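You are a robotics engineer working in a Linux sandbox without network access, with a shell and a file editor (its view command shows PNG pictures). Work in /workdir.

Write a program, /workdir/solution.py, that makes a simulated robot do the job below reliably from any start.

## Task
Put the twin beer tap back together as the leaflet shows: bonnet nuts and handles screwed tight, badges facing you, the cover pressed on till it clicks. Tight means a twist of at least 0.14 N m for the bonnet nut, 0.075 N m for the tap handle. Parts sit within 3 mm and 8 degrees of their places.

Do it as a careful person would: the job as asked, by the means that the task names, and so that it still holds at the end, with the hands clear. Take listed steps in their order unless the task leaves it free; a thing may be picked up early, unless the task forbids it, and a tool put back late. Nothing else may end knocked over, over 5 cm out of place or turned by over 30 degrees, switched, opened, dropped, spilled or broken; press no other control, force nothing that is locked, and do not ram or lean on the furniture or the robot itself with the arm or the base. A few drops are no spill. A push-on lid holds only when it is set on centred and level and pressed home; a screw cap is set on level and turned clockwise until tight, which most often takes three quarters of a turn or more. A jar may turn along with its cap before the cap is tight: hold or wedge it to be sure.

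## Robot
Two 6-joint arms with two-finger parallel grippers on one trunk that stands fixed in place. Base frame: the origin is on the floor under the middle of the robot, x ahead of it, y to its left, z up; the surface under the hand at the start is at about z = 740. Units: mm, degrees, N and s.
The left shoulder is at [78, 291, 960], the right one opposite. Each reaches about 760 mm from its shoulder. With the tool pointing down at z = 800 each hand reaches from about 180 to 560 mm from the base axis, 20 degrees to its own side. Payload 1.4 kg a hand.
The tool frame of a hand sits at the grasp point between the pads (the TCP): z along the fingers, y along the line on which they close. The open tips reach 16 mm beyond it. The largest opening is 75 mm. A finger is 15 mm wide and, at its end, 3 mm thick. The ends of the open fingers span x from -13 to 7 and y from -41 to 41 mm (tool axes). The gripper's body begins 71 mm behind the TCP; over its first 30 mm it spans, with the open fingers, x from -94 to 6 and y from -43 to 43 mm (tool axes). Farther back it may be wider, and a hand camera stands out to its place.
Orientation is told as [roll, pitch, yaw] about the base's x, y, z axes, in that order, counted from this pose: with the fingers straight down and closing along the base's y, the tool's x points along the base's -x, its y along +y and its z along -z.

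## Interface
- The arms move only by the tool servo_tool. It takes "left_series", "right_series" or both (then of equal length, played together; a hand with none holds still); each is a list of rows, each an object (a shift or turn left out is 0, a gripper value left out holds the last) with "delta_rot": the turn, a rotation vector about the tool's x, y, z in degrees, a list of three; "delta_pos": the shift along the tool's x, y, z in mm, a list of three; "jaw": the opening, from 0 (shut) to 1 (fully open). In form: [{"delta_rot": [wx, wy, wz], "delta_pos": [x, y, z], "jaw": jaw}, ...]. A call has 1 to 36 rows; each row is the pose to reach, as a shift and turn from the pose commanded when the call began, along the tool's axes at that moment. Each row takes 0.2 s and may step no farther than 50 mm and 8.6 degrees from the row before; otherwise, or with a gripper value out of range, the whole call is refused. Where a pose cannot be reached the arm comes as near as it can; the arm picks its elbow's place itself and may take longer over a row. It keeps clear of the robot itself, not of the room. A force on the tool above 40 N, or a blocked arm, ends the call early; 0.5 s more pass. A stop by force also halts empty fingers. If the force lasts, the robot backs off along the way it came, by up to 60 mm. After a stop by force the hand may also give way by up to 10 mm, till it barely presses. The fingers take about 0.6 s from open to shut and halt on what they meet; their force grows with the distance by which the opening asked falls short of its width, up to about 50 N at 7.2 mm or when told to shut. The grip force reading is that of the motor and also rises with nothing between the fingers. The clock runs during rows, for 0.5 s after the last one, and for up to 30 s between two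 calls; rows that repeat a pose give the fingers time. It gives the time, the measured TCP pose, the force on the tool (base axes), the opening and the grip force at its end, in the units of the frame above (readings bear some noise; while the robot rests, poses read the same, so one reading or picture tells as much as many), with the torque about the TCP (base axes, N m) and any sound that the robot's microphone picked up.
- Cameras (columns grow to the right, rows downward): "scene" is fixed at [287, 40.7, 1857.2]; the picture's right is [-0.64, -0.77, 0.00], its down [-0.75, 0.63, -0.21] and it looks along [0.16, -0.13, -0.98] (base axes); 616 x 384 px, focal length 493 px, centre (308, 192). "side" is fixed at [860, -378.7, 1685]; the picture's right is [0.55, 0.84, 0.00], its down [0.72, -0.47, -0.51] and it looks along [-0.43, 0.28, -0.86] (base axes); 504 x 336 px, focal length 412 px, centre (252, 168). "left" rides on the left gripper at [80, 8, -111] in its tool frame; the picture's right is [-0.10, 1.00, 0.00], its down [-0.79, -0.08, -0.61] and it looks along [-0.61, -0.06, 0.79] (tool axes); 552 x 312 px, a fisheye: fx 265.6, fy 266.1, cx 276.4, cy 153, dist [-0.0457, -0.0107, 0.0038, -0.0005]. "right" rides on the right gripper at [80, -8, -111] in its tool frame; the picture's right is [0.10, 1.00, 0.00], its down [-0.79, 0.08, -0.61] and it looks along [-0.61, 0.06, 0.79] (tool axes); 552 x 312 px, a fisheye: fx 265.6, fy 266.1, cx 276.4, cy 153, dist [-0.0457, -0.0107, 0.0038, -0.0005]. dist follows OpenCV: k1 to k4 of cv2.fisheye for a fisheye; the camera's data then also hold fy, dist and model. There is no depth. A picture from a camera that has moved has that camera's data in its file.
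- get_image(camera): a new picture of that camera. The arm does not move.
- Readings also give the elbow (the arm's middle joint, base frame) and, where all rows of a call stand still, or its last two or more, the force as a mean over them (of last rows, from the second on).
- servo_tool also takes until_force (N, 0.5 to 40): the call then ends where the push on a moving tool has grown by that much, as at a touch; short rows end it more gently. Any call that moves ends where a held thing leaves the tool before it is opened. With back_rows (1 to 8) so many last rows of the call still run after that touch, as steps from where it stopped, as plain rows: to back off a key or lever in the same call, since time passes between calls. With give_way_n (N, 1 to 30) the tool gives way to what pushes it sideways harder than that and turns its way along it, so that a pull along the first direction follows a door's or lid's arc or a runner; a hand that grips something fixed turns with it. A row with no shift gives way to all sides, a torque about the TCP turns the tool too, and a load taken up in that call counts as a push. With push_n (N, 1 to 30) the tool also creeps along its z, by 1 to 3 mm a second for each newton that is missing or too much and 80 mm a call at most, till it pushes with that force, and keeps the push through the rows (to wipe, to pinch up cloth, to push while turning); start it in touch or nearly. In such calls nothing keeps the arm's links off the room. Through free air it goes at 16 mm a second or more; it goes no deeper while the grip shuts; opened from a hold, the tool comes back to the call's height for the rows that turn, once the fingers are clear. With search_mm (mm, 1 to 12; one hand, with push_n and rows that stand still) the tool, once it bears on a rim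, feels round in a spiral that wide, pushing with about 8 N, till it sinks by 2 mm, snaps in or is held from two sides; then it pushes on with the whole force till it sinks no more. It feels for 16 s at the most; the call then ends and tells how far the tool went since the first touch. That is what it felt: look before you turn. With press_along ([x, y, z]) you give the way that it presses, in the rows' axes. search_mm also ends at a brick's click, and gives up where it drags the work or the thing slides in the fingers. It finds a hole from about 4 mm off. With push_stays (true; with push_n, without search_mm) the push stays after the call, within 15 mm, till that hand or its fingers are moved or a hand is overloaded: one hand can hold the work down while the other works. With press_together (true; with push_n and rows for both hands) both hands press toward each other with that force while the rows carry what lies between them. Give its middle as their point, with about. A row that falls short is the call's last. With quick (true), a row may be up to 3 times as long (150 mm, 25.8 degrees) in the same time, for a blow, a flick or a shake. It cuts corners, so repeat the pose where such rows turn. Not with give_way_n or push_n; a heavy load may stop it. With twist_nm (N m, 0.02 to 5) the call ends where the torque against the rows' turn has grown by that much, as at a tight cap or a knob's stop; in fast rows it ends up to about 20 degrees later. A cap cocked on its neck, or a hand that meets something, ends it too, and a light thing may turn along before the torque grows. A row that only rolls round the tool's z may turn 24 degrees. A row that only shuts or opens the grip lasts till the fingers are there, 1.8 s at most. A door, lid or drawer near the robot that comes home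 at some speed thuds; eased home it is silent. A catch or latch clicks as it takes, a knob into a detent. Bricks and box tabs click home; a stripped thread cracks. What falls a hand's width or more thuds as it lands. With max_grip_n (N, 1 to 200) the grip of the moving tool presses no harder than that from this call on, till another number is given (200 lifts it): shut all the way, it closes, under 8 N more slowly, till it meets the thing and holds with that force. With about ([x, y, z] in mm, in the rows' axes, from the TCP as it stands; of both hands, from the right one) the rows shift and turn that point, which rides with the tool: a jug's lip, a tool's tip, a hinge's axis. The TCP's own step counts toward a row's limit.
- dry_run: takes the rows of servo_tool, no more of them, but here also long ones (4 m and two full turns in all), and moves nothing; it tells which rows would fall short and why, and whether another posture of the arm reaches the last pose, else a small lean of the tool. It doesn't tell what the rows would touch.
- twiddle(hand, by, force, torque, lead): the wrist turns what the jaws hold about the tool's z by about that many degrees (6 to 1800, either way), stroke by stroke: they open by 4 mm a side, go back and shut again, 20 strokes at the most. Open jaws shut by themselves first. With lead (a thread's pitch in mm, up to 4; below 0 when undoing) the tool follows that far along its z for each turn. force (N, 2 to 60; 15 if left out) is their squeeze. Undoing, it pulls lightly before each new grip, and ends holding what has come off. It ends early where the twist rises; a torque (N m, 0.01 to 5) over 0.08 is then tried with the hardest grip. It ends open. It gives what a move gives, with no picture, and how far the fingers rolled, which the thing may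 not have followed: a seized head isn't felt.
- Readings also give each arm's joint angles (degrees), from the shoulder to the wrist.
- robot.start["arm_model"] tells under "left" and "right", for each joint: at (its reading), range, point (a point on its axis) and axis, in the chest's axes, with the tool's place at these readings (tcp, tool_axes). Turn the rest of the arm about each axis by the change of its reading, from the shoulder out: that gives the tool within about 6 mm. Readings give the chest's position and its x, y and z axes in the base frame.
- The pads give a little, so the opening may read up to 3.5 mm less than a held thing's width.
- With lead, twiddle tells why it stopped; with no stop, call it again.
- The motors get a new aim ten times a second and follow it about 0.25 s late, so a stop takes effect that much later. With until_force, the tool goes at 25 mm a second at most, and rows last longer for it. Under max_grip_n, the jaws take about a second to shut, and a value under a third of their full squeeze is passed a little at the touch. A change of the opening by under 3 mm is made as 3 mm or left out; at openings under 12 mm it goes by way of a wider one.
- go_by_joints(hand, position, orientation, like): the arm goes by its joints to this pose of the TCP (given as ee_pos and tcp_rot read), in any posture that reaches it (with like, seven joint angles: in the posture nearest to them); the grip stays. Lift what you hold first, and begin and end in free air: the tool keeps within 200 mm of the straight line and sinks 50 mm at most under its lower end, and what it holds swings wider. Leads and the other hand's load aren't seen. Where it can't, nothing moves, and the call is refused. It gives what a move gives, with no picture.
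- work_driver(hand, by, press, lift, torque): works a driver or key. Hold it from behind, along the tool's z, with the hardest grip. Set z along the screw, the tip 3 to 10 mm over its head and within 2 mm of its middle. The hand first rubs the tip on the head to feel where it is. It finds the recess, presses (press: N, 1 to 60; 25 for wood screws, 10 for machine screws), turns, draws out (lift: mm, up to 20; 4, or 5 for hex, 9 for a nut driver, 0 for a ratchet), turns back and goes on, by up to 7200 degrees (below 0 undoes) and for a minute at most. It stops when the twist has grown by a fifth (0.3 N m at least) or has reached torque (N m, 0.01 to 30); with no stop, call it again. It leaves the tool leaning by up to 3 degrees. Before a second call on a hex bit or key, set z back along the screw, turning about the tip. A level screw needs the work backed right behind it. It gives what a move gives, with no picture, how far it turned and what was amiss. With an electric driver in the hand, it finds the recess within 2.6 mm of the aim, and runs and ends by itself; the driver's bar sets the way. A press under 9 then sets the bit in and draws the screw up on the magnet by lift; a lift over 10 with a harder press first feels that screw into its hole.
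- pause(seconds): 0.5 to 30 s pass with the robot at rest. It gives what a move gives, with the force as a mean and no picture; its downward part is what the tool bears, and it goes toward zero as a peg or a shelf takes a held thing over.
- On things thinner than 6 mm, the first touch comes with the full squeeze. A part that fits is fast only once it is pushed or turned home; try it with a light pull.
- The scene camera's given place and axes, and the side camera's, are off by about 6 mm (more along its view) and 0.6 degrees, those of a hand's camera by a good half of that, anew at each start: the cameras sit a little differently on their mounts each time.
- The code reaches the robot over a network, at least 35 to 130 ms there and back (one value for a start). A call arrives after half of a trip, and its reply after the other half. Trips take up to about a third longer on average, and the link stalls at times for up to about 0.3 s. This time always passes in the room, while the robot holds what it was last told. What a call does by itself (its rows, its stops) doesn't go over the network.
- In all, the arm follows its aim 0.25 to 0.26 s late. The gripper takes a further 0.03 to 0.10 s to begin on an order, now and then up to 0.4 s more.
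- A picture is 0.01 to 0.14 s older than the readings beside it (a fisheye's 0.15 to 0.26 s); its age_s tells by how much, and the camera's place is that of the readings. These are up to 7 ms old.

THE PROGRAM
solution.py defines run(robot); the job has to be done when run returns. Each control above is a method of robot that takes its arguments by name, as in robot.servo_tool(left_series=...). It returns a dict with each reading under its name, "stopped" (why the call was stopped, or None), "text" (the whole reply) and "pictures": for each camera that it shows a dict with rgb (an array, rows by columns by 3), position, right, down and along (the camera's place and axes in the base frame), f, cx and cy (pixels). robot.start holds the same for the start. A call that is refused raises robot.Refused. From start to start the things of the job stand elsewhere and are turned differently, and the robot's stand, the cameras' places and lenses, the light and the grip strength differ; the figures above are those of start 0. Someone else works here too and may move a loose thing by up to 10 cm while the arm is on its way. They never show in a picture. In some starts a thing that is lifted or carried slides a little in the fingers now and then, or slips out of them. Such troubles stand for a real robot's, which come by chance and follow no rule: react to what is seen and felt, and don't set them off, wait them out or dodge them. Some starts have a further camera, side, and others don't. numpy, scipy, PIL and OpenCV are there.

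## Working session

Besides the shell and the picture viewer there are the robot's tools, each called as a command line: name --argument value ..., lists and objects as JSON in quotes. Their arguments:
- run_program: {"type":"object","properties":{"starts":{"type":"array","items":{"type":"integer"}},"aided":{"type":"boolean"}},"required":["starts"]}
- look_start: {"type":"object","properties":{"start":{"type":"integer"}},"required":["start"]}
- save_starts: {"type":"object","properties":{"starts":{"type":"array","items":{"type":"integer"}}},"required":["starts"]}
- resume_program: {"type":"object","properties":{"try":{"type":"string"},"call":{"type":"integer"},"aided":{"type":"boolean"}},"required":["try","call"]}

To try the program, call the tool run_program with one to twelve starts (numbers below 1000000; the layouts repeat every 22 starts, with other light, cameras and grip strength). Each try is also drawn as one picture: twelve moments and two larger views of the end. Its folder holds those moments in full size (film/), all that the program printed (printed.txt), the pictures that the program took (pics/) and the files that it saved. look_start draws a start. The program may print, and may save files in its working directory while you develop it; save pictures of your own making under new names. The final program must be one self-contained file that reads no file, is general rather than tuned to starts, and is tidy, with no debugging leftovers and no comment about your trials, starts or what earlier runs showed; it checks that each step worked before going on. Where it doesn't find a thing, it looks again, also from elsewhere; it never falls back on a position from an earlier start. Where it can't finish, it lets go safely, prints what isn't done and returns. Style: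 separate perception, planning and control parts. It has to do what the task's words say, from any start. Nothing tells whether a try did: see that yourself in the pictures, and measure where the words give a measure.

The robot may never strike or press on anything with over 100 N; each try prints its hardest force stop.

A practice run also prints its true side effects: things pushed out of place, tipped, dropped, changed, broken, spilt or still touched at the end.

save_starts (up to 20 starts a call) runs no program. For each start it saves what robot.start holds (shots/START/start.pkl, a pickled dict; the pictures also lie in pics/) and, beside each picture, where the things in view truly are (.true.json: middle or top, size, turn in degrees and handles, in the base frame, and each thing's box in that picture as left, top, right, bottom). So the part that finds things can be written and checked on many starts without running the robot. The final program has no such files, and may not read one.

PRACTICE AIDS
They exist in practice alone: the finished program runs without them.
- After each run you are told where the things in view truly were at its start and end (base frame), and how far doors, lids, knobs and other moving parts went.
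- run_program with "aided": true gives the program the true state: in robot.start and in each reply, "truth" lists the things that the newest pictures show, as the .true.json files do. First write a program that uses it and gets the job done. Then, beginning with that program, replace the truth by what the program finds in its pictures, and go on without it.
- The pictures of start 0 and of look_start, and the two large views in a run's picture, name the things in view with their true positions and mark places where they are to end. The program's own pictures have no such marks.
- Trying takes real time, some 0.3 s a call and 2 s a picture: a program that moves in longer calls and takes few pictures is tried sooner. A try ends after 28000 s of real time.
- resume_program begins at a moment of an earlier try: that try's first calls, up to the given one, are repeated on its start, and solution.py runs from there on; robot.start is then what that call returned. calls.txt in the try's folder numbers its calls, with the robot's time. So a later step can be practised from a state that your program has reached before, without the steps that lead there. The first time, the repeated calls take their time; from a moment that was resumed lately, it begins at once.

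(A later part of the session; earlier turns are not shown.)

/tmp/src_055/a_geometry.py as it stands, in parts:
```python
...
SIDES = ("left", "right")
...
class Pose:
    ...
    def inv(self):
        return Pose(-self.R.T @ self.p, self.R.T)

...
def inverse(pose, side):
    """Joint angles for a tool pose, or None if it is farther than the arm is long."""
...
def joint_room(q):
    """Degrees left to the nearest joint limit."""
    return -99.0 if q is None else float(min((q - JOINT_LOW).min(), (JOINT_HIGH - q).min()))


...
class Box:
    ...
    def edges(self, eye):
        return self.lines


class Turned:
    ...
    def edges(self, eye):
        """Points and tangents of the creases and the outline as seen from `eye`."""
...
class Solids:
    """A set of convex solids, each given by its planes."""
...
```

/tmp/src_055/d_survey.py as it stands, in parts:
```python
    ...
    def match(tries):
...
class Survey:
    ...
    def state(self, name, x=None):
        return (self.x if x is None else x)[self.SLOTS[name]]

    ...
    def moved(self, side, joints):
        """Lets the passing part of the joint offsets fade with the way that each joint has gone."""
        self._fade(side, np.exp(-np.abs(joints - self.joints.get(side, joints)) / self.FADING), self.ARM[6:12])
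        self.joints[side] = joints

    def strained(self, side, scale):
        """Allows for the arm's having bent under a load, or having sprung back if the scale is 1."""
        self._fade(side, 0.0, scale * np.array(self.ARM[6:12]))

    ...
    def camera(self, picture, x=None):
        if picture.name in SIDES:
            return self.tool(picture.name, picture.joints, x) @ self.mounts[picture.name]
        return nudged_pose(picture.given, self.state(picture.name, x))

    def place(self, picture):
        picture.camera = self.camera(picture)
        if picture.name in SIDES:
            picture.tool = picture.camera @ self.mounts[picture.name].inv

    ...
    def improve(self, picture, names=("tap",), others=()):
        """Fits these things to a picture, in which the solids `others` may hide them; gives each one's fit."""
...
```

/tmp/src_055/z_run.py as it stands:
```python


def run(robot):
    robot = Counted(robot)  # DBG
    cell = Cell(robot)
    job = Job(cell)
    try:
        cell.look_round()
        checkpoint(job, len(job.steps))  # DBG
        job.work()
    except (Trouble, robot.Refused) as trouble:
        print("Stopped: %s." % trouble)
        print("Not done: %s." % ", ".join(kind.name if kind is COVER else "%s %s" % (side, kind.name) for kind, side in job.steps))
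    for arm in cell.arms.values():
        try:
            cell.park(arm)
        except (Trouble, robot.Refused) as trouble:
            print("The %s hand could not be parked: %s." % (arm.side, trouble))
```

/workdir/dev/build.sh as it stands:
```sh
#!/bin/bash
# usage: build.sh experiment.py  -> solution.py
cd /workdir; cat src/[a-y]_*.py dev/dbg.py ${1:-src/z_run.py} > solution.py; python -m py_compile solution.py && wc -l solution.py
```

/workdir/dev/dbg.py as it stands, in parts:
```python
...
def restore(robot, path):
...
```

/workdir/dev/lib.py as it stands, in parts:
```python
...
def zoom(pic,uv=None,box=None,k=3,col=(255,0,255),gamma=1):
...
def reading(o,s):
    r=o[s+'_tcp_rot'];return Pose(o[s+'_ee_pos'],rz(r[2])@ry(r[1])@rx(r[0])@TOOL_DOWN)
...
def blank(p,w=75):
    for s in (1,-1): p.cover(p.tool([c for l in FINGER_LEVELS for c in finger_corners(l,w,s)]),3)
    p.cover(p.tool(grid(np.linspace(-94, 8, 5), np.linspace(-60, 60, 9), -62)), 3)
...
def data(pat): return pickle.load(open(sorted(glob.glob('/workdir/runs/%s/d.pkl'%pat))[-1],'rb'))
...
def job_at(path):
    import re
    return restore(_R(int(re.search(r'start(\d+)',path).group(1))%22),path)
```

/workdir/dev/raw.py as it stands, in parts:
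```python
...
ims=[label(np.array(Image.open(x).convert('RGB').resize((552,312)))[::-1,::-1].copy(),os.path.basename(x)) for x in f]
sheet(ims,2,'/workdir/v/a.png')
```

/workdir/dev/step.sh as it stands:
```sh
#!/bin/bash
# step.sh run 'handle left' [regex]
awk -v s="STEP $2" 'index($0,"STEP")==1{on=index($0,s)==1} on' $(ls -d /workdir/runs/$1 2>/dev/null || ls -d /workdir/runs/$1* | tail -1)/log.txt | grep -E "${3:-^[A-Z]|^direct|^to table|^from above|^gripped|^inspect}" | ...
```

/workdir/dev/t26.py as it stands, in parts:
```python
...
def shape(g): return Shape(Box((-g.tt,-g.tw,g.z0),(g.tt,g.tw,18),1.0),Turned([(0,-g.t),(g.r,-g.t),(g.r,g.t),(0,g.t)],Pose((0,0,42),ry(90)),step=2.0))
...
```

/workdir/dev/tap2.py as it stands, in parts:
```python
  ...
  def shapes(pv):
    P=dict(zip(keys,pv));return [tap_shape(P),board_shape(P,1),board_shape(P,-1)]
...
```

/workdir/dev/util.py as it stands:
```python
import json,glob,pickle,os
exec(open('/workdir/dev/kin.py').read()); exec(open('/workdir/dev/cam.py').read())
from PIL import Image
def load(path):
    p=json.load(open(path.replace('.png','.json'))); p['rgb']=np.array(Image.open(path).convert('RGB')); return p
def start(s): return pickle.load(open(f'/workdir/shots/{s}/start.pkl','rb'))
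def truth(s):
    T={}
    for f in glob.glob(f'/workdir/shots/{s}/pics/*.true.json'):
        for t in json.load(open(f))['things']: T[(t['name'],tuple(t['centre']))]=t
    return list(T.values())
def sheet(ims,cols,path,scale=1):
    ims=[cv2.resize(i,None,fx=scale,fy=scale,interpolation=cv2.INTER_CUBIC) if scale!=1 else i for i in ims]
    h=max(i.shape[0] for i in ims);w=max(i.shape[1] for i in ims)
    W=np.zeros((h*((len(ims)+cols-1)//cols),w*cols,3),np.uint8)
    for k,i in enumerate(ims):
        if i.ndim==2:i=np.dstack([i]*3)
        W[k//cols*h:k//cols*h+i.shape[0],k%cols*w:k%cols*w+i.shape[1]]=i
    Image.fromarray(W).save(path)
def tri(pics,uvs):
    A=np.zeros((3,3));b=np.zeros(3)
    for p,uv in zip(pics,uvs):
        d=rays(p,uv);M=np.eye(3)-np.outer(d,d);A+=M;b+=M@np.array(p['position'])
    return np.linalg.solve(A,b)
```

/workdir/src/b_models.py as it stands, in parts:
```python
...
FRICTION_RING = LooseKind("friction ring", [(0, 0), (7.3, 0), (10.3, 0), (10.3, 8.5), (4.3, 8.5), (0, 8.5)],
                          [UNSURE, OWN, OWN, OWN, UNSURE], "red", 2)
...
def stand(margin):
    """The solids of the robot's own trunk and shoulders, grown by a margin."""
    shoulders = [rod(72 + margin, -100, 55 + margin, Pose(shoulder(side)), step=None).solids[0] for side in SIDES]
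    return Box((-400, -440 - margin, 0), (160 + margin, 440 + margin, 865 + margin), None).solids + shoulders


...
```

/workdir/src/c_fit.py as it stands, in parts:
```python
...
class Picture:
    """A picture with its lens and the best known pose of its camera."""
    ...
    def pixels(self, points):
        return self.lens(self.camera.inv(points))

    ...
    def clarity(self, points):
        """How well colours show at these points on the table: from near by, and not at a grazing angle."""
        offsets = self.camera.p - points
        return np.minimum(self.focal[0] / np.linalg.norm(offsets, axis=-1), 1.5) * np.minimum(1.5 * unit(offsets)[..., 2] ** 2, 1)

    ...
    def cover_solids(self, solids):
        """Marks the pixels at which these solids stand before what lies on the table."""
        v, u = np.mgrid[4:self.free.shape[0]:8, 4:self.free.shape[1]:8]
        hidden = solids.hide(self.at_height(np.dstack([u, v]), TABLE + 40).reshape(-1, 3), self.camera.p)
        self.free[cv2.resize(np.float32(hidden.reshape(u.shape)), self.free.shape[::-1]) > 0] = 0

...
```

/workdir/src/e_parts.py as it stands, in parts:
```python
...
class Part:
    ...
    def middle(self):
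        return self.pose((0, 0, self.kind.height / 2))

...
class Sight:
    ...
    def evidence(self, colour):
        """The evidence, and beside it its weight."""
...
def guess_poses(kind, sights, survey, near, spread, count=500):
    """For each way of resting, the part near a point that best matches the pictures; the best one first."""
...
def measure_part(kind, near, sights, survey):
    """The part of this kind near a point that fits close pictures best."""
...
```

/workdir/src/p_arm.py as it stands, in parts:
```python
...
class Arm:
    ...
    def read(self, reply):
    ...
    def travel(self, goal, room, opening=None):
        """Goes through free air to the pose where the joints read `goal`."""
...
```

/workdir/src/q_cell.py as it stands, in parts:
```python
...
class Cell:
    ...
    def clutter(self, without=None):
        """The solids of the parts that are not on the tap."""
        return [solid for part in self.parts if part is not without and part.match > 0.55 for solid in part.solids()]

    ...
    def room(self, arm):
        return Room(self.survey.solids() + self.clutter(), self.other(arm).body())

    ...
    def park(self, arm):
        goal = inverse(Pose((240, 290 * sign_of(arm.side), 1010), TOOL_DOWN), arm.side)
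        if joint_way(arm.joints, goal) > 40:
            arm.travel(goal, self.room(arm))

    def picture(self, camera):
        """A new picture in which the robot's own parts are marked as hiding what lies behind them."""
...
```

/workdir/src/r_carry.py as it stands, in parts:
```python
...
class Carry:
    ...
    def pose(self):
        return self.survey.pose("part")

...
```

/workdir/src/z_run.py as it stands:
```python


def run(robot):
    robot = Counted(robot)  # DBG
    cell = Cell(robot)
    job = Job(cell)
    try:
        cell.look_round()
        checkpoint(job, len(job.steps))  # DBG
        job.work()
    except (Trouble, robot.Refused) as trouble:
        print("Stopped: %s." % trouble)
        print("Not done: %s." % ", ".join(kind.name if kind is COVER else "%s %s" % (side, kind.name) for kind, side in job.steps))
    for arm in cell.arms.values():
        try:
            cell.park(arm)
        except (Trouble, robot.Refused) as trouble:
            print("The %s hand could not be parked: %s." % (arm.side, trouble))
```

```bash
cd /workdir && cat >> dev/lib.py <<'E'
def replay(J,run,numbers):
    """the run's own pictures, placed by the job's survey"""
    C=J.cell;S=C.survey;d=C.robot.start;gm={k:reading(d,k).inv@Picture(k,d['pictures'][k]).given for k in SIDES};out=[]
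    for f in sorted(glob.glob('/workdir/runs/%s/pics/*.png'%run),key=lambda x:int(os.path.basename(x).split('_')[0])):
        no=int(os.path.basename(f).split('_')[0]);n=f[:-4].split('_')[-1]
        if no in numbers:
            p=Picture(n,load(f));p.no=no
            if n in SIDES: p.joints=inverse(p.given@gm[n].inv,n);p.width=20;S.moved(n,p.joints)
            S.place(p)
            if n in SIDES: blank(p,20)
            p.cover_solids(Solids(stand(0)));S.improve(p,S.known,C.clutter());out.append(p)
    return out
E
cat > /tmp/t1.py <<'E'
from lib import *
J=job_at('056_start1/cp_7.pkl');C=J.cell;S=C.survey
print([(p.kind.name,p.middle.round(),round(p.match,2)) for p in C.parts if p.kind is FRICTION_RING])
P=replay(J,'056_start1',[292,294])
sights=C.sights(P)
for near in ([572,48,750],[562,55,750],[572,60,750],[560,70,750],[545,26,750]):
    G=guess_poses(FRICTION_RING,sights,S,np.array(near,float),7)
    print(near,[(g.middle.round(),round(g.tilt),round(g.match,2)) for g in G])
    p=measure_part(FRICTION_RING,np.array(near,float),sights,S);print(p.middle,p.tilt,p.match)
ims=[]
for s in sights:
    uv=s.picture.pixels(np.array([572.,48,750]));box=(uv[0]-40,uv[1]-40,uv[0]+40,uv[1]+40)
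    e=s.evidence('red');im=np.dstack([np.clip(e[...,0],0,1)*255,e[...,1]*80,np.clip(-e[...,0],0,1)*255]).astype(np.uint8)
    ims.append(zoom(s.picture,s.picture.pixels(p.pose(p.kind.shape.edges(p.pose,s.picture.camera.p)[0])),box,4)[::-1,::-1].copy());r=s.picture.rgb;s.picture.rgb=im;ims.append(zoom(s.picture,None,box,4)[::-1,::-1].copy());print(s.picture.clarity(np.array([572.,48,750])))
sheet(ims,4,'/workdir/v/a.png')
E
rm -f v/a.png; dev/py /tmp/t1.py | grep -v ^improve
```

```text
[('friction ring', array([572.,  48., 753.]), 0.5), ('friction ring', array([572., 123., 747.]), 0.0)]
[572, 48, 750] [(array([562.,  69., 750.]), 0, np.float64(0.5)), (array([557.,  61., 752.]), 13, np.float64(0.12)), (array([579.,  44., 753.]), 90, np.float64(0.06))]
measure friction ring [(0, -49, 0.48, 0.48), (180, 36, 0.44, 0.48)]
[560.7   71.57 749.74] 0.16292156161123297 0.48377551846846084
[562, 55, 750] [(array([562.,  78., 755.]), 39, np.float64(0.59)), (array([561.,  75., 756.]), 90, np.float64(0.58)), (array([560.,  74., 750.]), 0, np.float64(0.52))]
measure friction ring [(40, -110, 0.42, 0.47), (90, 141, 0.51, 0.39), (0, -51, 0.51, 0.48), (140, 70, 0.43, 0.47), (90, -41, 0.48, 0.4), (180, 40, 0.43, 0.48)]
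[560.49  72.39 749.77] 0.1577930553419707 0.4928969177136868
[572, 60, 750] [(array([559.,  76., 755.]), 32, np.float64(0.59)), (array([560.,  76., 756.]), 90, np.float64(0.58)), (array([560.,  74., 750.]), 0, np.float64(0.52))]
measure friction ring [(18, -70, 0.59, 0.54), (90, 143, 0.51, 0.39), (0, -33, 0.51, 0.48), (141, 73, 0.42, 0.38), (91, -40, 0.49, 0.39), (180, 42, 0.43, 0.48)]
[559.82  73.14 749.8 ] 17.882259815178195 0.5352522831849281
[560, 70, 750] [(array([562.,  78., 754.]), 30, np.float64(0.61)), (array([560.,  76., 756.]), 90, np.float64(0.59)), (array([560.,  74., 750.]), 0, np.float64(0.52))]
measure friction ring [(18, -69, 0.59, 0.54), (90, 142, 0.51, 0.39), (0, -52, 0.51, 0.48), (164, 138, 0.49, 0.57), (91, -41, 0.48, 0.4), (180, 41, 0.43, 0.48)]
[560.14  73.36 749.84] 17.885615773063545 0.5362284032701821
[545, 26, 750] [(array([547.,  26., 750.]), 0, np.float64(0.37)), (array([548.,  32., 756.]), 90, np.float64(0.37)), (array([548.,  27., 753.]), 19, np.float64(0.32))]
measure friction ring [(0, -89, 0.15, 0.38), (90, 69, 0.17, 0.5), (27, 18, 0.0, 0.22), (180, 75, 0.12, 0.34), (90, -111, 0.1, 0.49), (163, 174, 0.05, 0.25)]
[550.57  31.   755.86] 90.18985463762827 0.33587258252415564
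0.4846260980429957
0.0859229331418605
```

View /workdir/v/a.png

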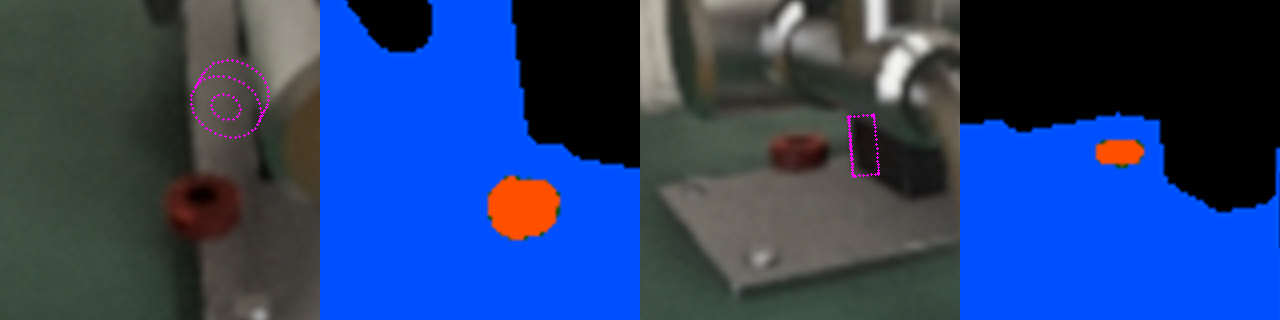

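```bash
cd /workdir && cat > /tmp/t1.py <<'E'
from lib import *
J=job_at('056_start1/cp_7.pkl');C=J.cell;S=C.survey
P=replay(J,'056_start1',[292,294])
ims=[]
for p in P:
    uv=p.pixels(np.array([532.,48,780]));box=(uv[0]-90,uv[1]-70,uv[0]+90,uv[1]+70);T=S.pose('tap')
    ims.append(zoom(p,[(p.pixels(T(S.shapes['tap'].edges(T,p.camera.p)[0])),(255,0,255)),(p.pixels(np.array([[572,48,750.]])),(255,255,0))],box,3)[::-1,::-1].copy())
sheet(ims,2,'/workdir/v/a.png')
print(S.state('tap'),S.state('left'))
E
rm -f v/a.png; dev/py /tmp/t1.py; dev/step.sh 056_start1 'friction ring right' '^(improve|inspect|  send)' 200 | head -12
```

```text
improve left doubt 1.7 ['tap', 'left board', 'right board', 'left lever', 'right lever'] [[127.0, 362.0], [6.0, 20.0], [10.0, 16.0], [34.0, 91.0], [3.0, 8.0]]
improve left doubt 1.3 ['right board'] [[9.0, 15.0]]
improve left doubt 2.1 ['tap', 'left board', 'right board', 'left lever', 'right lever'] [[252.0, 446.0], [71.0, 101.0], [43.0, 71.0], [1.0, 7.0], [44.0, 85.0]]
improve left doubt 2.1 ['tap', 'left board', 'right board', 'right lever'] [[252.0, 446.0], [71.0, 101.0], [43.0, 71.0], [44.0, 85.0]]
[534.57 -10.44  -0.04] [-0.08  0.96  0.07 -2.87  0.01 -0.49 -0.09  0.03 -0.08 -0.1  -0.19 -0.07 -0.03  0.29  0.53 -8.63 -0.56  2.39  0.06 -0.86 -0.11]
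  send r 14 to [243.3,-289.2,1006.8] err [1.0,-0.0,-0.9] [-0.2,-0.2,0.1] F [2.7,0.5,1.7] T [-0.01,-0.03,-0.02] w 34.4 0.0  
  send l 14 to [567.1,151.0,867.5] err [0.0,0.8,0.9] [0.3,0.1,0.2] F [2.9,0.6,1.1] T [0.05,0.11,0.0] w 0.0 34.4  
  send l 15 to [359.5,114.3,848.2] err [-1.1,0.2,-1.7] [0.1,0.4,-0.4] F [2.8,-1.4,-1.1] T [0.01,0.01,0.0] w 0.0 34.2  
improve left doubt 1.6 ['tap','left board','right board','left lever','right lever'] [[172.0,465.0],[2.0,20.0],[11.0,22.0],[39.0,90.0],[23.0,58.0]]
improve left doubt 1.6 ['right board','left lever'] [[13.0,21.0],[33.0,91.0]]
improve left doubt 1.3 ['right board'] [[12.0,22.0]]
improve left doubt 2.1 ['tap','left board','right board','left lever','right lever'] [[288.0,456.0],[71.0,101.0],[43.0,71.0],[0.0,1.0],[44.0,85.0]]
inspect friction ring [562.0,55.65,749.76] 0.22 0.58
  send l 8 to [314.4,278.3,890.5] err [0.4,-0.1,0.1] [0.0,-0.1,0.2] F [-3.5,0.0,-2.0] T [0.02,-0.07,0.05] w 0.0 34.0  
  send l 10 to [303.3,225.8,890.3] err [0.2,-0.7,-0.4] [-0.2,0.0,-0.4] F [0.6,1.2,-0.3] T [-0.04,0.02,-0.06] w 0.0 34.0  
  send l 5 to [244.0,291.0,1008.4] err [0.7,1.3,-1.1] [0.1,-0.1,0.4] F [-0.7,0.1,-2.4] T [0.03,-0.05,0.05] w 0.0 33.6  
  send r 9 to [304.3,-36.3,891.6] err [-0.8,0.6,-0.1] [-0.0,0.2,0.2] F [3.4,2.9,-0.1] T [-0.04,0.05,-0.03] w 34.4 0.0  
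```

View /workdir/v/a.png

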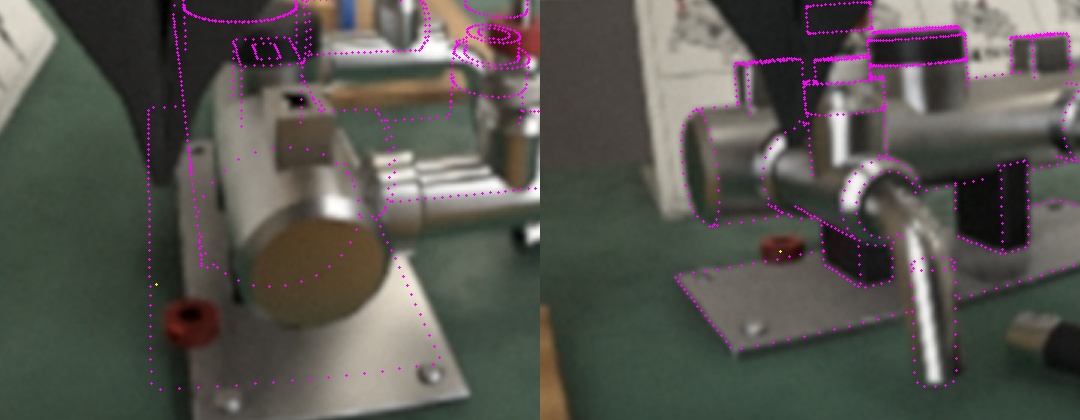

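```bash
cd /workdir && sed -n '/^def arm_chain/,$p' src/a_geometry.py | head -90; cat > /tmp/t1.py <<'E'
from lib import *
J=job_at('056_start1/cp_7.pkl');C=J.cell;S=C.survey
P=replay(J,'056_start1',[292])
p=P[0];print(p.joints, joint_room(p.joints))
x0,c0=S.x.copy(),S.covariance.copy()
for sc in (3,6,10):
    S.x,S.covariance=x0.copy(),c0.copy()
    S.strained('left',sc);print(S.improve(p,S.known,C.clutter()),S.state('left')-x0[S.SLOTS['left']])
E
dev/py /tmp/t1.py; grep -n "" runs/056_start1/calls.txt | sed -n 254,258p | cut -c1-200
```

```text
def arm_chain(q, side):
    """The tool's pose and the points shoulder, elbow, wrist pitch, wrist yaw at joint angles q."""
    s = sign_of(side)
    H = rz(-s * q[0])
    pitch = q[1] + q[2] + q[3]
    points = [shoulder(side) + 20.0 * H[:, 0]]
    for length, a in ((UPPER_ARM, q[1]), (FOREARM, q[1] + q[2] - FOREARM_BEND), (WRIST, pitch)):
        points.append(points[-1] + length * (math.sin(math.radians(a)) * H[:, 0] + math.cos(math.radians(a)) * UP))
    R = H @ ry(pitch - 180) @ rx(s * (q[4] - 90)) @ TOOL_DOWN @ rz(-s * q[5])
    return Pose(points[-1] + HAND * R[:, 2] + CRANK * R[:, 0], R), np.array(points)


def forward(q, side):
    return arm_chain(q, side)[0]


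def inverse(pose, side):
    """Joint angles for a tool pose, or None if it is farther than the arm is long."""
    s = sign_of(side)
    w = pose.p - HAND * pose.R[:, 2] - CRANK * pose.R[:, 0] - shoulder(side)
    yaw = heading(w)
    M = rz(-yaw) @ pose.R
    pitch = math.atan2(M[0, 2], M[2, 2]) % (2 * math.pi)
    c, n = math.cos(pitch), math.sin(pitch)
    roll = math.atan2(n * M[2, 1] - c * M[0, 1], c * M[0, 0] - n * M[2, 0])
    out, up = math.hypot(w[0], w[1]) - 20.0 - WRIST * n, w[2] - WRIST * c
    cos_elbow = (out * out + up * up - UPPER_ARM ** 2 - FOREARM ** 2) / (2 * UPPER_ARM * FOREARM)
    if abs(cos_elbow) > 1:
        return None
    elbow = math.acos(cos_elbow)
    lift = math.atan2(out, up) - math.atan2(FOREARM * math.sin(elbow), UPPER_ARM + FOREARM * cos_elbow)
    sideways = math.asin(max(-1.0, min(1.0, M[1, 2])))
    q = np.degrees([0.0, lift, elbow, pitch - lift - elbow, s * sideways, -s * roll])
    return q + [-s * yaw, 0, FOREARM_BEND, -FOREARM_BEND, 90, 0]


def jacobian(q, side, point):
    """How a point that rides with the tool moves (mm) and how the tool turns (degrees) for each joint's degree."""
    pose = forward(q, side)
    nudged = [forward(q + 0.01 * axis, side) for axis in np.eye(6)]
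    return np.array([np.r_[n(point) - pose(point), turn_of(n.R @ pose.R.T)] for n in nudged]).T / 0.01


def joint_room(q):
    """Degrees left to the nearest joint limit."""
    return -99.0 if q is None else float(min((q - JOINT_LOW).min(), (JOINT_HIGH - q).min()))


def hull_planes(points):
    planes = ConvexHull(points).equations
    return planes[np.unique(planes.round(4), axis=0, return_index=True)[1]]


def circle(count):
    a = np.arange(count) * 2 * np.pi / count
    return np.stack([np.cos(a), np.sin(a), 0 * a], 1)


def line_points(a, b, step):
    count = max(1, round(norm(b - a) / step))
    return a + ((np.arange(count) + 0.5) / count)[:, None] * (b - a), np.tile(unit(b - a), (count, 1))


class Box:
    """A box between two corners; its edges show in pictures unless step is None."""

    def __init__(self, low, high, step=4.0, solid=True, top_only=False):
        low, high = np.minimum(low, high).astype(float), np.maximum(low, high).astype(float)
        corners = np.array([[x, y, z] for x in (low[0], high[0]) for y in (low[1], high[1]) for z in (low[2], high[2])])
        self.hulls = [corners] if solid else []
        self.solids = [hull_planes(hull) for hull in self.hulls]
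        lines = [line_points(corners[i], corners[i | bit], step) for i in range(8) for bit in (1, 2, 4)
                 if step and not i & bit and (i & 1 or not top_only)]
        self.lines = [np.concatenate(part) for part in zip(*lines)] if lines else [np.zeros((0, 3))] * 2

    def edges(self, eye):
        return self.lines


class Turned:
    """A turned solid. The profile's (radius, height) points run from the foot outward and up to the top."""

    def __init__(self, profile, pose=Pose(), step=2.5, smooth=(), solid=True):
        self.profile, self.pose, self.step = np.array(profile, float), pose, step
        self.runs = np.diff(self.profile, axis=0)
        self.normals = unit(self.runs[:, ::-1] * [1, -1])
        self.hulls = []
        if solid:
            rising = np.flatnonzero(self.runs[:, 1] > 0)
            for group in np.split(rising, np.flatnonzero(np.diff(rising) > 1) + 1):
improve left doubt 1.7 ['tap', 'left board', 'right board', 'left lever', 'right lever'] [[127.0, 362.0], [6.0, 20.0], [10.0, 16.0], [34.0, 91.0], [3.0, 8.0]]
improve left doubt 1.3 ['right board'] [[9.0, 15.0]]
[ 11.55  66.84  27.32  79.8   61.29 -71.79] 7.323090451387188
improve left doubt 4.7 ['tap', 'left board', 'right board', 'left lever', 'right lever'] [[243.0, 408.0], [12.0, 15.0], [12.0, 17.0], [50.0, 87.0], [8.0, 24.0]]
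improve left doubt 4.7 ['tap', 'left board', 'right board', 'left lever'] [[243.0, 408.0], [12.0, 15.0], [13.0, 17.0], [50.0, 87.0]]
{'tap': 0.5955820640957368, 'left board': 0.815355441145781, 'right board': 0.7473155349341551, 'left lever': 0.5710790976156962, 'right lever': 0.3486078964823487} [-0.   -0.04  0.02 -0.02 -0.01  0.   -0.1  -1.19 -0.75 -0.68 -0.57  0.27  0.02  0.03  0.05  0.06 -0.06 -0.    0.01 -0.    0.03]
improve left doubt 9.3 ['tap', 'left board', 'right board', 'left lever', 'right lever'] [[243.0, 408.0], [12.0, 15.0], [13.0, 17.0], [50.0, 87.0], [8.0, 24.0]]
improve left doubt 9.3 ['tap', 'left board', 'right board', 'left lever'] [[243.0, 407.0], [12.0, 15.0], [13.0, 17.0], [50.0, 87.0]]
{'tap': 0.5958680256896497, 'left board': 0.818544501263609, 'right board': 0.7470505625489987, 'left lever': 0.5704167982943137, 'right lever': 0.3477270453069417} [-0.   -0.01  0.01 -0.   -0.    0.   -0.1  -1.21 -0.77 -0.68 -0.55  0.28  0.01  0.01  0.01  0.02 -0.02  0.    0.   -0.    0.01]
improve left doubt 15.5 ['tap', 'left board', 'right board', 'left lever', 'right lever'] [[243.0, 408.0], [12.0, 15.0], [13.0, 17.0], [50.0, 87.0], [8.0, 24.0]]
improve left doubt 15.5 ['tap', 'left board', 'right board', 'left lever'] [[242.0, 407.0], [12.0, 15.0], [13.0, 17.0], [50.0, 87.0]]
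{'tap': 0.595496984970343, 'left board': 0.8195526042312626, 'right board': 0.7483023430677378, 'left lever': 0.5716706459663762, 'right lever': 0.3459424351247392} [-0.   -0.    0.   -0.   -0.    0.   -0.1  -1.22 -0.77 -0.69 -0.54  0.29  0.    0.    0.01  0.01 -0.01 -0.01  0.   -0.    0.  ]
254:254 373.6 s get_image
255:255 377.7 s servo_tool
256:256 381.1 s servo_tool
257:257 381.1 s get_image
258:258 384.9 s servo_tool
```

```bash
cd /workdir && cat > /tmp/t2.py <<'E'
import glob,re,ast,numpy as np
R=[]
for f in sorted(glob.glob('/workdir/runs/05[3-6]_start*/log.txt')):
    L=open(f).read().split('\n');seen=False;last=''
    for i,l in enumerate(L):
        if l.startswith('STEP'): seen=True
        if l.startswith('  send'): last=l
        m=re.match(r"improve (left|right) doubt (\S+) (\['tap'.*?\]) (\[\[.*\]\])",l)
        if m and seen:
            a,b=ast.literal_eval(m.group(4))[0]
            if b>80:
                R.append(a/b)
                if a/b<0.47 and not L[i-1].startswith("improve %s doubt"%m.group(1)) or a/b<.4: print(f[14:25],i,m.group(2),a,b,round(a/b,2),last[:100])
print(len(R),np.percentile(R,[0.5,1,5,25,50,95]))
E
python3 /tmp/t2.py | tail -50; grep -o '"age_s": [0-9.]*' runs/056_start1/pics/29[24]_left.json
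```

```text
055_start12 178 2.0 33.0 132.0 0.25   send r 5 to [589.0, -479.7, 819.6] err [-0.5, -0.6, -0.0] [0.2, 0.1, -0.4] F [9.3, -3.5, -1.1] T [
055_start18 743 3.1 144.0 573.0 0.25   send r 4 to [538.4, -292.0, 834.8] err [4.9, 0.2, 2.6] [0.2, -1.2, 0.5] F [-6.5, 0.1, -0.1] T [0.0
055_start18 793 3.1 108.0 565.0 0.19   send r 5 to [537.2, -292.8, 832.7] err [4.5, 0.8, 0.6] [0.1, -1.2, 0.5] F [-6.1, -0.8, -0.1] T [-0
055_start18 936 2.6 142.0 739.0 0.19   send r 10 to [242.5, -285.6, 1008.6] err [1.5, 1.0, -1.1] [0.1, -0.1, 0.4] F [0.5, 1.0, 1.5] T [0.
055_start18 1954 1.5 201.0 598.0 0.34   send r 3 to [513.9, -232.4, 948.7] err [0.4, 0.7, 1.8] [-0.2, -0.3, -0.1] F [8.0, 1.7, 1.3] T [0.0
055_start7/ 1029 1.9 210.0 746.0 0.28   send r 13 to [235.1, -291.4, 1007.5] err [-0.2, 1.3, -0.4] [0.4, 0.1, 0.2] F [3.0, -1.7, 1.5] T [0
056_start1/ 506 1.6 172.0 465.0 0.37   send l 15 to [359.5, 114.3, 848.2] err [-1.1, 0.2, -1.7] [0.1, 0.4, -0.4] F [2.8, -1.4, -1.1] T [0
056_start1/ 611 1.6 103.0 391.0 0.26   send l 15 to [360.1, 115.2, 852.2] err [-0.8, -0.2, -1.0] [0.1, 0.5, -0.5] F [3.0, -2.7, -1.7] T [
056_start5/ 481 2.6 100.0 390.0 0.26   send l 11 to [548.6, 58.4, 886.2] err [1.2, -0.6, 1.9] [-0.1, -0.0, -0.3] F [-7.4, 3.5, -0.6] T [-
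056_start5/ 1960 2.4 157.0 340.0 0.46   send r 2 to [280.2, -5.5, 812.4] err [-10.4, 10.7, -3.0] [2.2, 2.3, 1.0] F [0.0, -0.9, -3.3] T [0.
056_start5/ 1964 1.4 133.0 310.0 0.43   send r 2 to [279.7, -4.1, 787.8] err [-10.4, 9.4, 0.2] [2.3, 2.4, 1.1] F [-0.9, -1.1, 2.2] T [-0.0
056_start5/ 1977 1.3 154.0 339.0 0.45   send r 5 to [279.6, -3.6, 811.0] err [-11.4, 9.5, -1.8] [2.1, 2.2, 1.1] F [1.1, 0.4, -3.3] T [0.06
056_start5/ 2001 0.8 308.0 733.0 0.42   send r 2 to [441.3, -42.8, 891.8] err [-16.2, 12.3, 8.1] [3.6, 3.2, 1.2] F [-9.5, -1.0, 29.8] T [-
056_start5/ 2611 2.2 130.0 832.0 0.16   send r 8 to [233.9, -290.9, 1008.1] err [3.2, 0.5, -1.1] [0.2, 0.0, 0.7] F [2.7, -0.6, 1.8] T [0.0
056_start5/ 2628 1.8 162.0 727.0 0.22   send r 18 to [567.7, -172.3, 887.8] err [5.0, 0.3, 1.4] [-0.2, -1.1, -0.0] F [-9.5, -1.6, -1.8] T 
056_start5/ 2926 1.7 164.0 826.0 0.2   send r 17 to [608.0, -150.2, 904.5] err [41.6, 12.1, 17.3] [2.7, -9.8, 0.3] F [-5.5, -2.1, -2.5] T
056_start5/ 2954 1.7 146.0 719.0 0.2   send r 13 to [567.4, -162.7, 895.8] err [3.3, 1.2, 4.8] [0.1, -1.3, -0.1] F [-10.2, -1.4, -0.8] T 
056_start5/ 2980 2.2 107.0 830.0 0.13   send r 8 to [227.9, -291.0, 1008.9] err [-2.5, -0.9, 0.1] [0.3, -1.1, 0.4] F [2.2, 0.5, 1.2] T [0.
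056_start5/ 3142 1.8 158.0 745.0 0.21   send r 17 to [567.6, -160.1, 896.0] err [3.2, 0.7, 6.8] [0.5, -2.0, -0.2] F [-10.0, -2.9, -1.9] T 
056_start5/ 3146 1.9 143.0 608.0 0.24   send r 13 to [361.7, -89.0, 928.4] err [-0.4, -0.7, 3.2] [-0.2, -0.8, 0.3] F [4.0, 1.9, 1.0] T [-0
056_start5/ 3161 2.2 157.0 425.0 0.37   send r 2 to [560.0, -269.9, 804.7] err [-0.4, 0.6, 1.9] [-0.1, -0.9, 0.1] F [-2.9, 0.1, -2.6] T [0
056_start5/ 3459 1.8 157.0 736.0 0.21   send r 14 to [566.2, -162.2, 892.3] err [-0.5, 3.7, 6.3] [0.2, -1.6, -0.1] F [-8.9, -1.9, -2.0] T 
056_start5/ 3464 2.4 155.0 752.0 0.21   send r 5 to [464.6, -129.7, 890.6] err [1.8, 3.0, 4.6] [0.4, -1.6, -0.2] F [-5.3, -0.8, -1.4] T [0
1920 [0.23019003 0.42187084 0.55581176 0.61995468 0.6464906  0.70815904]
runs/056_start1/pics/292_left.json:"age_s": 0.25
runs/056_start1/pics/294_left.json:"age_s": 0.24
```

```bash
cd /workdir && grep CHECKPOINT runs/056_start1/log.txt | head -3; cat > dev/x7.py <<'E'


def run(robot):
    J = restore(robot, '056_start1/cp_13.pkl'); C = J.cell; S = C.survey; arm = C.arms['left']
    for q in ([11.55, 66.84, 27.32, 79.8, 61.29, -71.79], [11.55, 60, 40, 73, 61.29, -71.79], [11.55, 60, 40, 73, 90, -20], [11.55, 66.84, 27.32, 79.8, 90, -20]):
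        C.park(arm)
        arm.travel(np.array(q), C.room(arm))
        for k in range(2):
            p = C.picture('left'); x0, c0 = S.x.copy(), S.covariance.copy()
            S.strained('left', 5); f = S.improve(p, S.known, C.clutter())
            print(np.round(arm.joints, 1), arm.reply['left_joint angles'], round(f['tap'], 2), np.round((S.state('left') - x0[S.SLOTS['left']])[6:12], 2), p.data.get('age_s'))
            S.x, S.covariance = x0, c0
            robot.pause(seconds=1)
E
dev/build.sh dev/x7.py
```

```text
CHECKPOINT 13 call 44 real 61 cpu 18 rss 436
CHECKPOINT 12 call 85 real 98 cpu 24 rss 436
CHECKPOINT 11 call 109 real 123 cpu 29 rss 436
2805 solution.py
```

resume_program --try "056_start1" --call 44

```text
start 1: the program ran to its end; ended at 90 s after 23 calls; force stops 0; side effects: none; picture: runs/057_start1/film.png
truly, at the start (base frame, mm): seat ring middle [370.0, -96.0, 746.0], turned 100.0 degrees; ball lever middle [509.0, 276.0, 788.0], turned -90.0 degrees; friction ring middle [570.0, 47.0, 750.0], turned -111.0 degrees; beer badge middle [509.0, 201.0, 783.0], turned -90.0 degrees; seat ring middle [390.0, -431.0, 746.0], turned -55.0 degrees; ball lever middle [448.0, -271.0, 788.0], turned -97.0 degrees; friction ring middle [481.0, -337.0, 751.0], turned 155.0 degrees; water badge middle [457.0, -197.0, 783.0], turned -97.0 degrees; bonnet nut middle [315.0, 61.0, 757.0], turned -160.0 degrees; tap handle middle [382.0, 6.0, 751.0], turned 96.0 degrees; bonnet nut middle [408.0, -184.0, 767.0], turned 87.0 degrees; tap handle middle [587.0, -322.0, 751.0], turned -73.0 degrees; manifold cover middle [241.0, 0.0, 747.0], turned 32.0 degrees; parts board middle [408.0, -266.0, 759.0], turned -97.0 degrees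; parts board middle [469.0, 276.0, 759.0], turned -90.0 degrees
truly, at the end (base frame, mm): seat ring middle [370.0, -96.0, 746.0], turned 100.0 degrees; ball lever middle [509.0, 276.0, 788.0], turned -90.0 degrees; friction ring middle [570.0, 47.0, 750.0], turned -111.0 degrees; beer badge middle [509.0, 201.0, 783.0], turned -90.0 degrees; seat ring middle [390.0, -431.0, 746.0], turned -55.0 degrees; ball lever middle [448.0, -271.0, 788.0], turned -97.0 degrees; friction ring middle [481.0, -337.0, 751.0], turned 155.0 degrees; water badge middle [457.0, -197.0, 783.0], turned -97.0 degrees; bonnet nut middle [315.0, 61.0, 757.0], turned -160.0 degrees; tap handle middle [382.0, 6.0, 751.0], turned 96.0 degrees; bonnet nut middle [408.0, -184.0, 767.0], turned 87.0 degrees; tap handle middle [587.0, -322.0, 751.0], turned -73.0 degrees; manifold cover middle [241.0, 0.0, 747.0], turned 32.0 degrees; parts board middle [469.0, 276.0, 759.0], turned -90.0 degrees; parts board middle [408.0, -266.0, 759.0], turned -97.0 degrees; leaflet middle [779.0, -140.0, 873.0], turned -96.0 degrees
[ 11.6  67.8  25.9  81.   61.5 -71.4] [11.6, 67.8, 0.0, 25.9, 81.0, 61.5, -71.4] 0.62 [-0.21 -1.02 -0.89 -0.64 -0.02  0.35] 0.235
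[ 11.6  67.8  25.9  81.   61.5 -71.4] [11.6, 67.8, 0.0, 25.9, 81.0, 61.5, -71.4] 0.62 [-0.1   0.33  0.33  0.47  0.08  0.09] 0.251
[ 11.5  59.7  40.4  72.8  61.3 -71.6] [11.5, 59.8, 0.0, 40.2, 73.0, 61.3, -71.6] 0.62 [ 0.01  0.24 -0.01  0.49  0.22  0.41] 0.261
[ 11.5  59.7  40.4  72.8  61.3 -71.6] [11.5, 59.8, 0.0, 40.2, 73.0, 61.3, -71.6] 0.63 [ 0.    0.26 -0.1   0.44  0.1   0.25] 0.257
[ 11.6  60.   39.9  73.6  90.  -19.4] [11.6, 59.8, 0.0, 40.2, 73.4, 90.0, -19.4] 0.61 [-0.17  0.26 -0.02  0.26 -0.37 -0.11] 0.253
[ 11.6  60.   39.9  73.6  90.  -19.4] [11.6, 59.8, 0.0, 40.2, 73.4, 90.0, -19.4] 0.6 [-0.17  0.26 -0.05  0.25 -0.35 -0.14] 0.243
[ 11.5  69.1  23.6  83.1  89.9 -19.8] [11.5, 69.0, 0.0, 23.9, 83.0, 89.9, -19.7] 0.63 [-0.25 -1.47 -1.28 -1.33 -0.35  0.05] 0.253
[ 11.5  69.1  23.6  83.1  89.9 -19.8] [11.5, 69.0, 0.0, 23.9, 83.0, 89.9, -19.7] 0.62 [-0.1   0.06  0.17 -0.28 -0.18 -0.01] 0.239
```

```bash
cd /workdir && sed -n '1945,1966p' runs/056_start5/log.txt | grep -v ^improve | cut -c1-250; echo; dev/step.sh 056_start5 'handle left' '^(T |TRY|TROUBLE|Route|  send)' 250 | awk '/Route hand fit 0.99/{on=1} on' | head -40; grep -n "JOINT_LOW\b.*=\|JOINT_HIGH" src/a_geometry.py | head -3
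```

```text
measure bonnet nut []
inspect bonnet nut [560.3, 463.51, 757.0] 90.0 0.01
  send l 18 to [274.1, 45.5, 842.6] err [4.0, 5.3, 1.5] [0.6, 0.2, 0.9] F [1.7, -2.1, -0.5] T [0.04, -0.01, 0.05] w 34.5 0.0  stops so far: 33, the hardest at 52 N
  send l 8 to [249.5, 25.8, 842.9] err [4.0, 5.8, 1.7] [0.3, 0.1, -0.0] F [0.9, -0.2, 1.4] T [0.0, 0.04, -0.07] w 34.5 0.1  stops so far: 33, the hardest at 52 N
measure bonnet nut [(0, 16, 0.94, 0.69), (0, -38, 0.95, 0.68), (89, 62, 0.81, 0.31), (91, -118, 0.59, 0.33), (180, -65, 0.92, 0.55)]
inspect bonnet nut [280.3, 0.02, 757.66] 0.22 0.81
Route bonn fit 0.87 ('right', 20, 20) [-245.0, 110.0, 18.0] 0
  send l 11 to [238.2, 298.6, 1012.7] err [3.1, 2.6, 2.4] [0.7, -0.1, 0.3] F [-0.3, 0.3, -2.1] T [-0.01, -0.02, 0.02] w 34.5 0.0  stops so far: 33, the hardest at 52 N
  send r 12 to [269.3, 8.3, 812.5] err [-10.4, 11.8, -0.2] [2.2, 2.1, 0.8] F [-1.6, -0.4, 1.6] T [-0.02, 0.01, -0.03] w 48.3 0.0  stops so far: 33, the hardest at 52 N
  send r 3 to [278.0, -5.2, 810.8] err [-11.7, 11.4, -3.3] [2.3, 2.7, 0.7] F [2.7, 3.2, -1.5] T [0.0, 0.02, -0.05] w 48.3 0.0  stops so far: 33, the hardest at 52 N
  send r 2 to [280.2, -5.5, 812.4] err [-10.4, 10.7, -3.0] [2.2, 2.3, 1.0] F [0.0, -0.9, -3.3] T [0.06, 0.01, 0.02] w 48.3 0.0  stops so far: 33, the hardest at 52 N
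T 207 bonnet - fit 0.69 off [-169.9, 40.1, -91.7] tilt 0 F [0, -1, -3] true -92.0 t0 e-t [-7, 0, 1] ('lev', [-5, 1], 0)
  send r 4 to [279.9, -4.3, 789.4] err [-10.5, 9.6, 0.2] [2.2, 2.3, 1.0] F [0.1, 0.2, 1.4] T [0.01, 0.05, 0.04] w 48.3 0.0  stops so far: 33, the hardest at 52 N
  send r 2 to [279.7, -4.1, 787.8] err [-10.4, 9.4, 0.2] [2.3, 2.4, 1.1] F [-0.9, -1.1, 2.2] T [-0.04, 0.05, -0.02] w 48.3 0.1  stops so far: 33, the hardest at 52 N

Route hand fit 0.99 ('right',7,80) [-257.0,229.0,11.0] 87
  send l 9 to [230.2,297.4,1010.3] err [-3.9,0.9,-0.0] [0.2,-0.3,0.2] F [-1.6,-0.5,-2.4] T [0.01,0.0,0.03] w 31.1 0.1  stops so far: 38,the hardest at 52 N
  send r 15 to [266.9,91.0,806.0] err [1.2,0.5,0.5] [0.3,-0.2,0.2] F [-3.5,-8.6,0.6] T [0.03,-0.01,-0.04] w 31.1 0.1  stops so far: 38,the hardest at 52 N
  send r 2 to [265.6,90.7,805.7] err [1.1,0.9,0.8] [0.5,-0.4,0.4] F [0.2,-0.1,1.6] T [0.0,0.04,0.02] w 31.1 0.0  stops so far: 38,the hardest at 52 N
T 261 - fit 0.73 off [-186.3,116.9,-130.4] tilt 87 F [0,0,2] true -145.0 t87 e-t [-7,2,1] ([1,1],0)
  send r 4 to [264.9,89.9,780.3] err [0.7,-1.2,1.8] [-0.2,-0.4,0.2] F [-2.3,-3.5,2.1] T [-0.01,-0.04,0.03] w 31.1 0.1  stops so far: 38,the hardest at 52 N
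T 262 - fit 0.71 off [-186.3,116.9,-130.4] tilt 87 F [-2,-4,2] true -145.0 t87 e-t [-7,2,1] ([1,1],0)
  send r 3 to [265.6,91.2,768.1] err [1.3,-0.8,3.9] [-0.1,-0.2,0.2] F [0.5,0.0,5.1] T [-0.05,0.1,-0.04] w 31.1 0.0  stops so far: 38,the hardest at 52 N
  send r 2 to [265.2,91.4,767.7] err [1.1,-0.7,4.9] [-0.2,-0.2,0.2] F [0.2,0.1,7.9] T [-0.13,0.09,-0.02] w 31.1 0.1  stops so far: 38,the hardest at 52 N
  send r 2 to [264.9,92.0,767.6] err [0.7,-0.1,6.0] [-0.1,-0.2,0.3] F [-2.2,-4.2,8.7] T [-0.07,0.14,0.0] w 31.1 0.0  stops so far: 38,the hardest at 52 N
  send r 3 to [264.7,91.9,766.1] err [0.5,0.0,10.1] [-0.1,-0.3,0.3] F [0.3,2.0,15.6] T [-0.2,0.3,-0.02] w 30.8 0.0  stops so far: 38,the hardest at 52 N
  send r 3 to [264.0,86.4,765.6] err [-0.7,-5.2,14.4] [-1.3,-0.3,0.3] F [-1.2,-0.4,20.9] T [-0.14,0.34,-0.05] w 30.8 0.0  stops so far: 38,the hardest at 52 N
  send r 4 to [263.9,83.7,765.3] err [-2.0,-13.3,18.0] [-3.2,-0.1,0.7] F [1.7,2.4,24.7] T [-0.22,0.34,-0.02] w 30.8 0.1  stops so far: 38,the hardest at 52 N
  send r 3 to [262.2,78.2,767.3] err [-0.9,-6.0,6.3] [-1.4,-0.3,0.6] F [0.1,1.4,9.0] T [-0.16,0.15,0.04] w 31.1 0.2  stops so far: 38,the hardest at 52 N
TROUBLE handle left the right hand met something
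  send r 4 to [261.7,77.2,784.1] err [0.2,-1.6,-3.6] [-0.2,-0.1,0.3] F [0.2,0.0,-2.9] T [0.01,-0.04,0.01] w 31.1 0.0  stops so far: 38,the hardest at 52 N
  send r 15 to [230.4,-292.7,1010.2] err [-0.1,-1.3,1.1] [-0.4,-0.2,0.7] F [2.6,0.7,1.6] T [-0.05,-0.01,0.04] w 31.1 0.1  stops so far: 38,the hardest at 52 N
  send l 13 to [245.6,144.6,897.5] err [0.4,-0.6,1.8] [-0.2,-0.5,0.2] F [-0.6,-0.7,1.3] T [0.03,0.0,0.03] w 31.1 0.0  stops so far: 38,the hardest at 52 N
  send l 12 to [122.0,142.9,1019.3] err [-3.2,-0.5,-0.9] [-0.3,-0.1,-0.6] F [1.2,-0.6,0.3] T [-0.03,-0.01,-0.03] w 31.1 0.1  stops so far: 38,the hardest at 52 N
  send l 7 to [232.0,296.5,1009.1] err [-2.0,0.1,-1.1] [0.2,-0.8,0.2] F [-0.9,-0.1,-0.5] T [0.02,-0.04,0.03] w 31.1 0.1  stops so far: 38,the hardest at 52 N
  send r 10 to [523.5,-254.4,834.0] err [1.0,1.7,2.2] [0.3,0.0,0.7] F [-5.3,-1.2,0.3] T [0.03,-0.01,0.03] w 31.1 0.1  stops so far: 38,the hardest at 52 N
  send r 8 to [529.6,-279.3,833.2] err [2.5,0.9,1.6] [-0.0,-0.5,0.0] F [0.1,-0.4,0.0] T [-0.02,-0.03,0.0] w 31.1 0.1  stops so far: 38,the hardest at 52 N
Route hand fit 1.34 ('right',7,80) [30.0,-152.0,10.0] 87
  send r 10 to [562.3,-258.5,801.4] err [35.9,1.1,-1.9] [0.4,-7.9,0.1] F [-9.7,-0.7,-2.2] T [0.06,-0.95,-0.01] w 31.1 0.0  stops so far: 38,the hardest at 52 N
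  send r 5 to [525.3,-257.6,798.6] err [35.8,2.6,-12.5] [0.5,-8.0,0.4] F [-2.5,-0.1,-5.0] T [0.09,-1.07,0.02] w 31.1 0.0  stops so far: 38,the hardest at 52 N
  send r 2 to [538.2,-257.2,807.2] err [48.1,4.3,-9.2] [0.6,-11.4,0.6] F [-15.5,-0.7,-3.7] T [0.08,-1.46,0.02] w 31.1 0.1  stops so far: 38,the hardest at 52 N
  send r 2 to [538.8,-257.4,803.9] err [54.6,4.9,-12.0] [0.7,-12.9,0.4] F [-14.9,-1.1,-3.1] T [0.1,-1.69,0.0] w 31.1 0.1  stops so far: 38,the hardest at 52 N
  send r 3 to [525.8,-256.4,804.4] err [23.7,2.4,-4.7] [0.3,-5.3,0.4] F [-2.2,-1.0,-1.9] T [0.03,-0.67,-0.01] w 31.1 0.2  stops so far: 38,the hardest at 52 N
TROUBLE handle left the right hand met something
  send r 4 to [546.2,-252.1,822.0] err [56.7,5.8,-11.4] [0.8,-13.2,0.5] F [1.0,-0.5,-4.8] T [0.08,-1.63,0.03] w 31.1 0.0  stops so far: 38,the hardest at 52 N
  send r 9 to [448.9,-242.7,889.2] err [-3.8,-0.5,-3.2] [-0.0,1.0,0.4] F [6.8,1.5,-0.5] T [0.0,0.08,0.08] w 31.1 0.1  stops so far: 38,the hardest at 52 N
  send r 9 to [464.5,-293.5,892.6] err [2.4,0.2,0.6] [-0.2,-0.4,-0.0] F [-4.2,1.0,-0.6] T [0.02,-0.06,-0.03] w 31.1 0.0  stops so far: 38,the hardest at 52 N
  send r 8 to [233.9,-290.9,1008.1] err [3.2,0.5,-1.1] [0.2,0.0,0.7] F [2.7,-0.6,1.8] T [0.02,-0.01,0.04] w 31.1 0.2  stops so far: 38,the hardest at 52 N
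  send r 8 to [359.5,-129.9,891.9] err [1.1,1.1,0.5] [-0.2,0.1,0.5] F [-1.6,-0.5,1.2] T [-0.03,0.03,0.02] w 31.1 0.0  stops so far: 38,the hardest at 52 N
  send r 14 to [557.5,-201.2,886.9] err [0.6,2.3,0.4] [-0.1,-0.4,0.1] F [-0.9,-0.1,0.0] T [-0.01,-0.03,-0.04] w 31.1 0.1  stops so far: 38,the hardest at 52 N
  send r 17 to [429.8,-99.1,834.3] err [1.7,2.4,2.0] [-0.1,-0.2,0.5] F [-0.2,-0.1,1.9] T [-0.01,0.04,0.04] w 31.1 0.0  stops so far: 38,the hardest at 52 N
  send r 18 to [567.7,-172.3,887.8] err [5.0,0.3,1.4] [-0.2,-1.1,-0.0] F [-9.5,-1.6,-1.8] T [-0.02,-0.05,-0.01] w 31.1 0.1  stops so far: 38,the hardest at 52 N
  send r 14 to [233.0,-290.5,1008.4] err [2.3,1.1,-0.7] [0.3,-0.2,0.7] F [3.0,0.7,3.1] T [0.02,0.03,0.03] w 31.1 0.0  stops so far: 38,the hardest at 52 N
  send l 15 to [260.7,159.3,833.6] err [-1.6,0.5,-0.1] [0.1,-0.1,0.2] F [-2.0,1.4,0.4] T [0.06,0.03,-0.01] w 31.1 0.3  stops so far: 38,the hardest at 52 N
  send l 11 to [243.8,125.2,839.2] err [-1.4,-0.8,-0.5] [-0.2,-0.3,-0.4] F [2.7,-0.6,0.1] T [-0.04,0.03,-0.02] w 31.1 0.0  stops so far: 38,the hardest at 52 N
122:JOINT_LOW = np.array([-148.0, -88.0, 20.0, -88.0, 2.0, -118.0])
123:JOINT_HIGH = np.array([173.0, 118.0, 175.0, 88.0, 178.0, 118.0])
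179:    return -99.0 if q is None else float(min((q - JOINT_LOW).min(), (JOINT_HIGH - q).min()))
```

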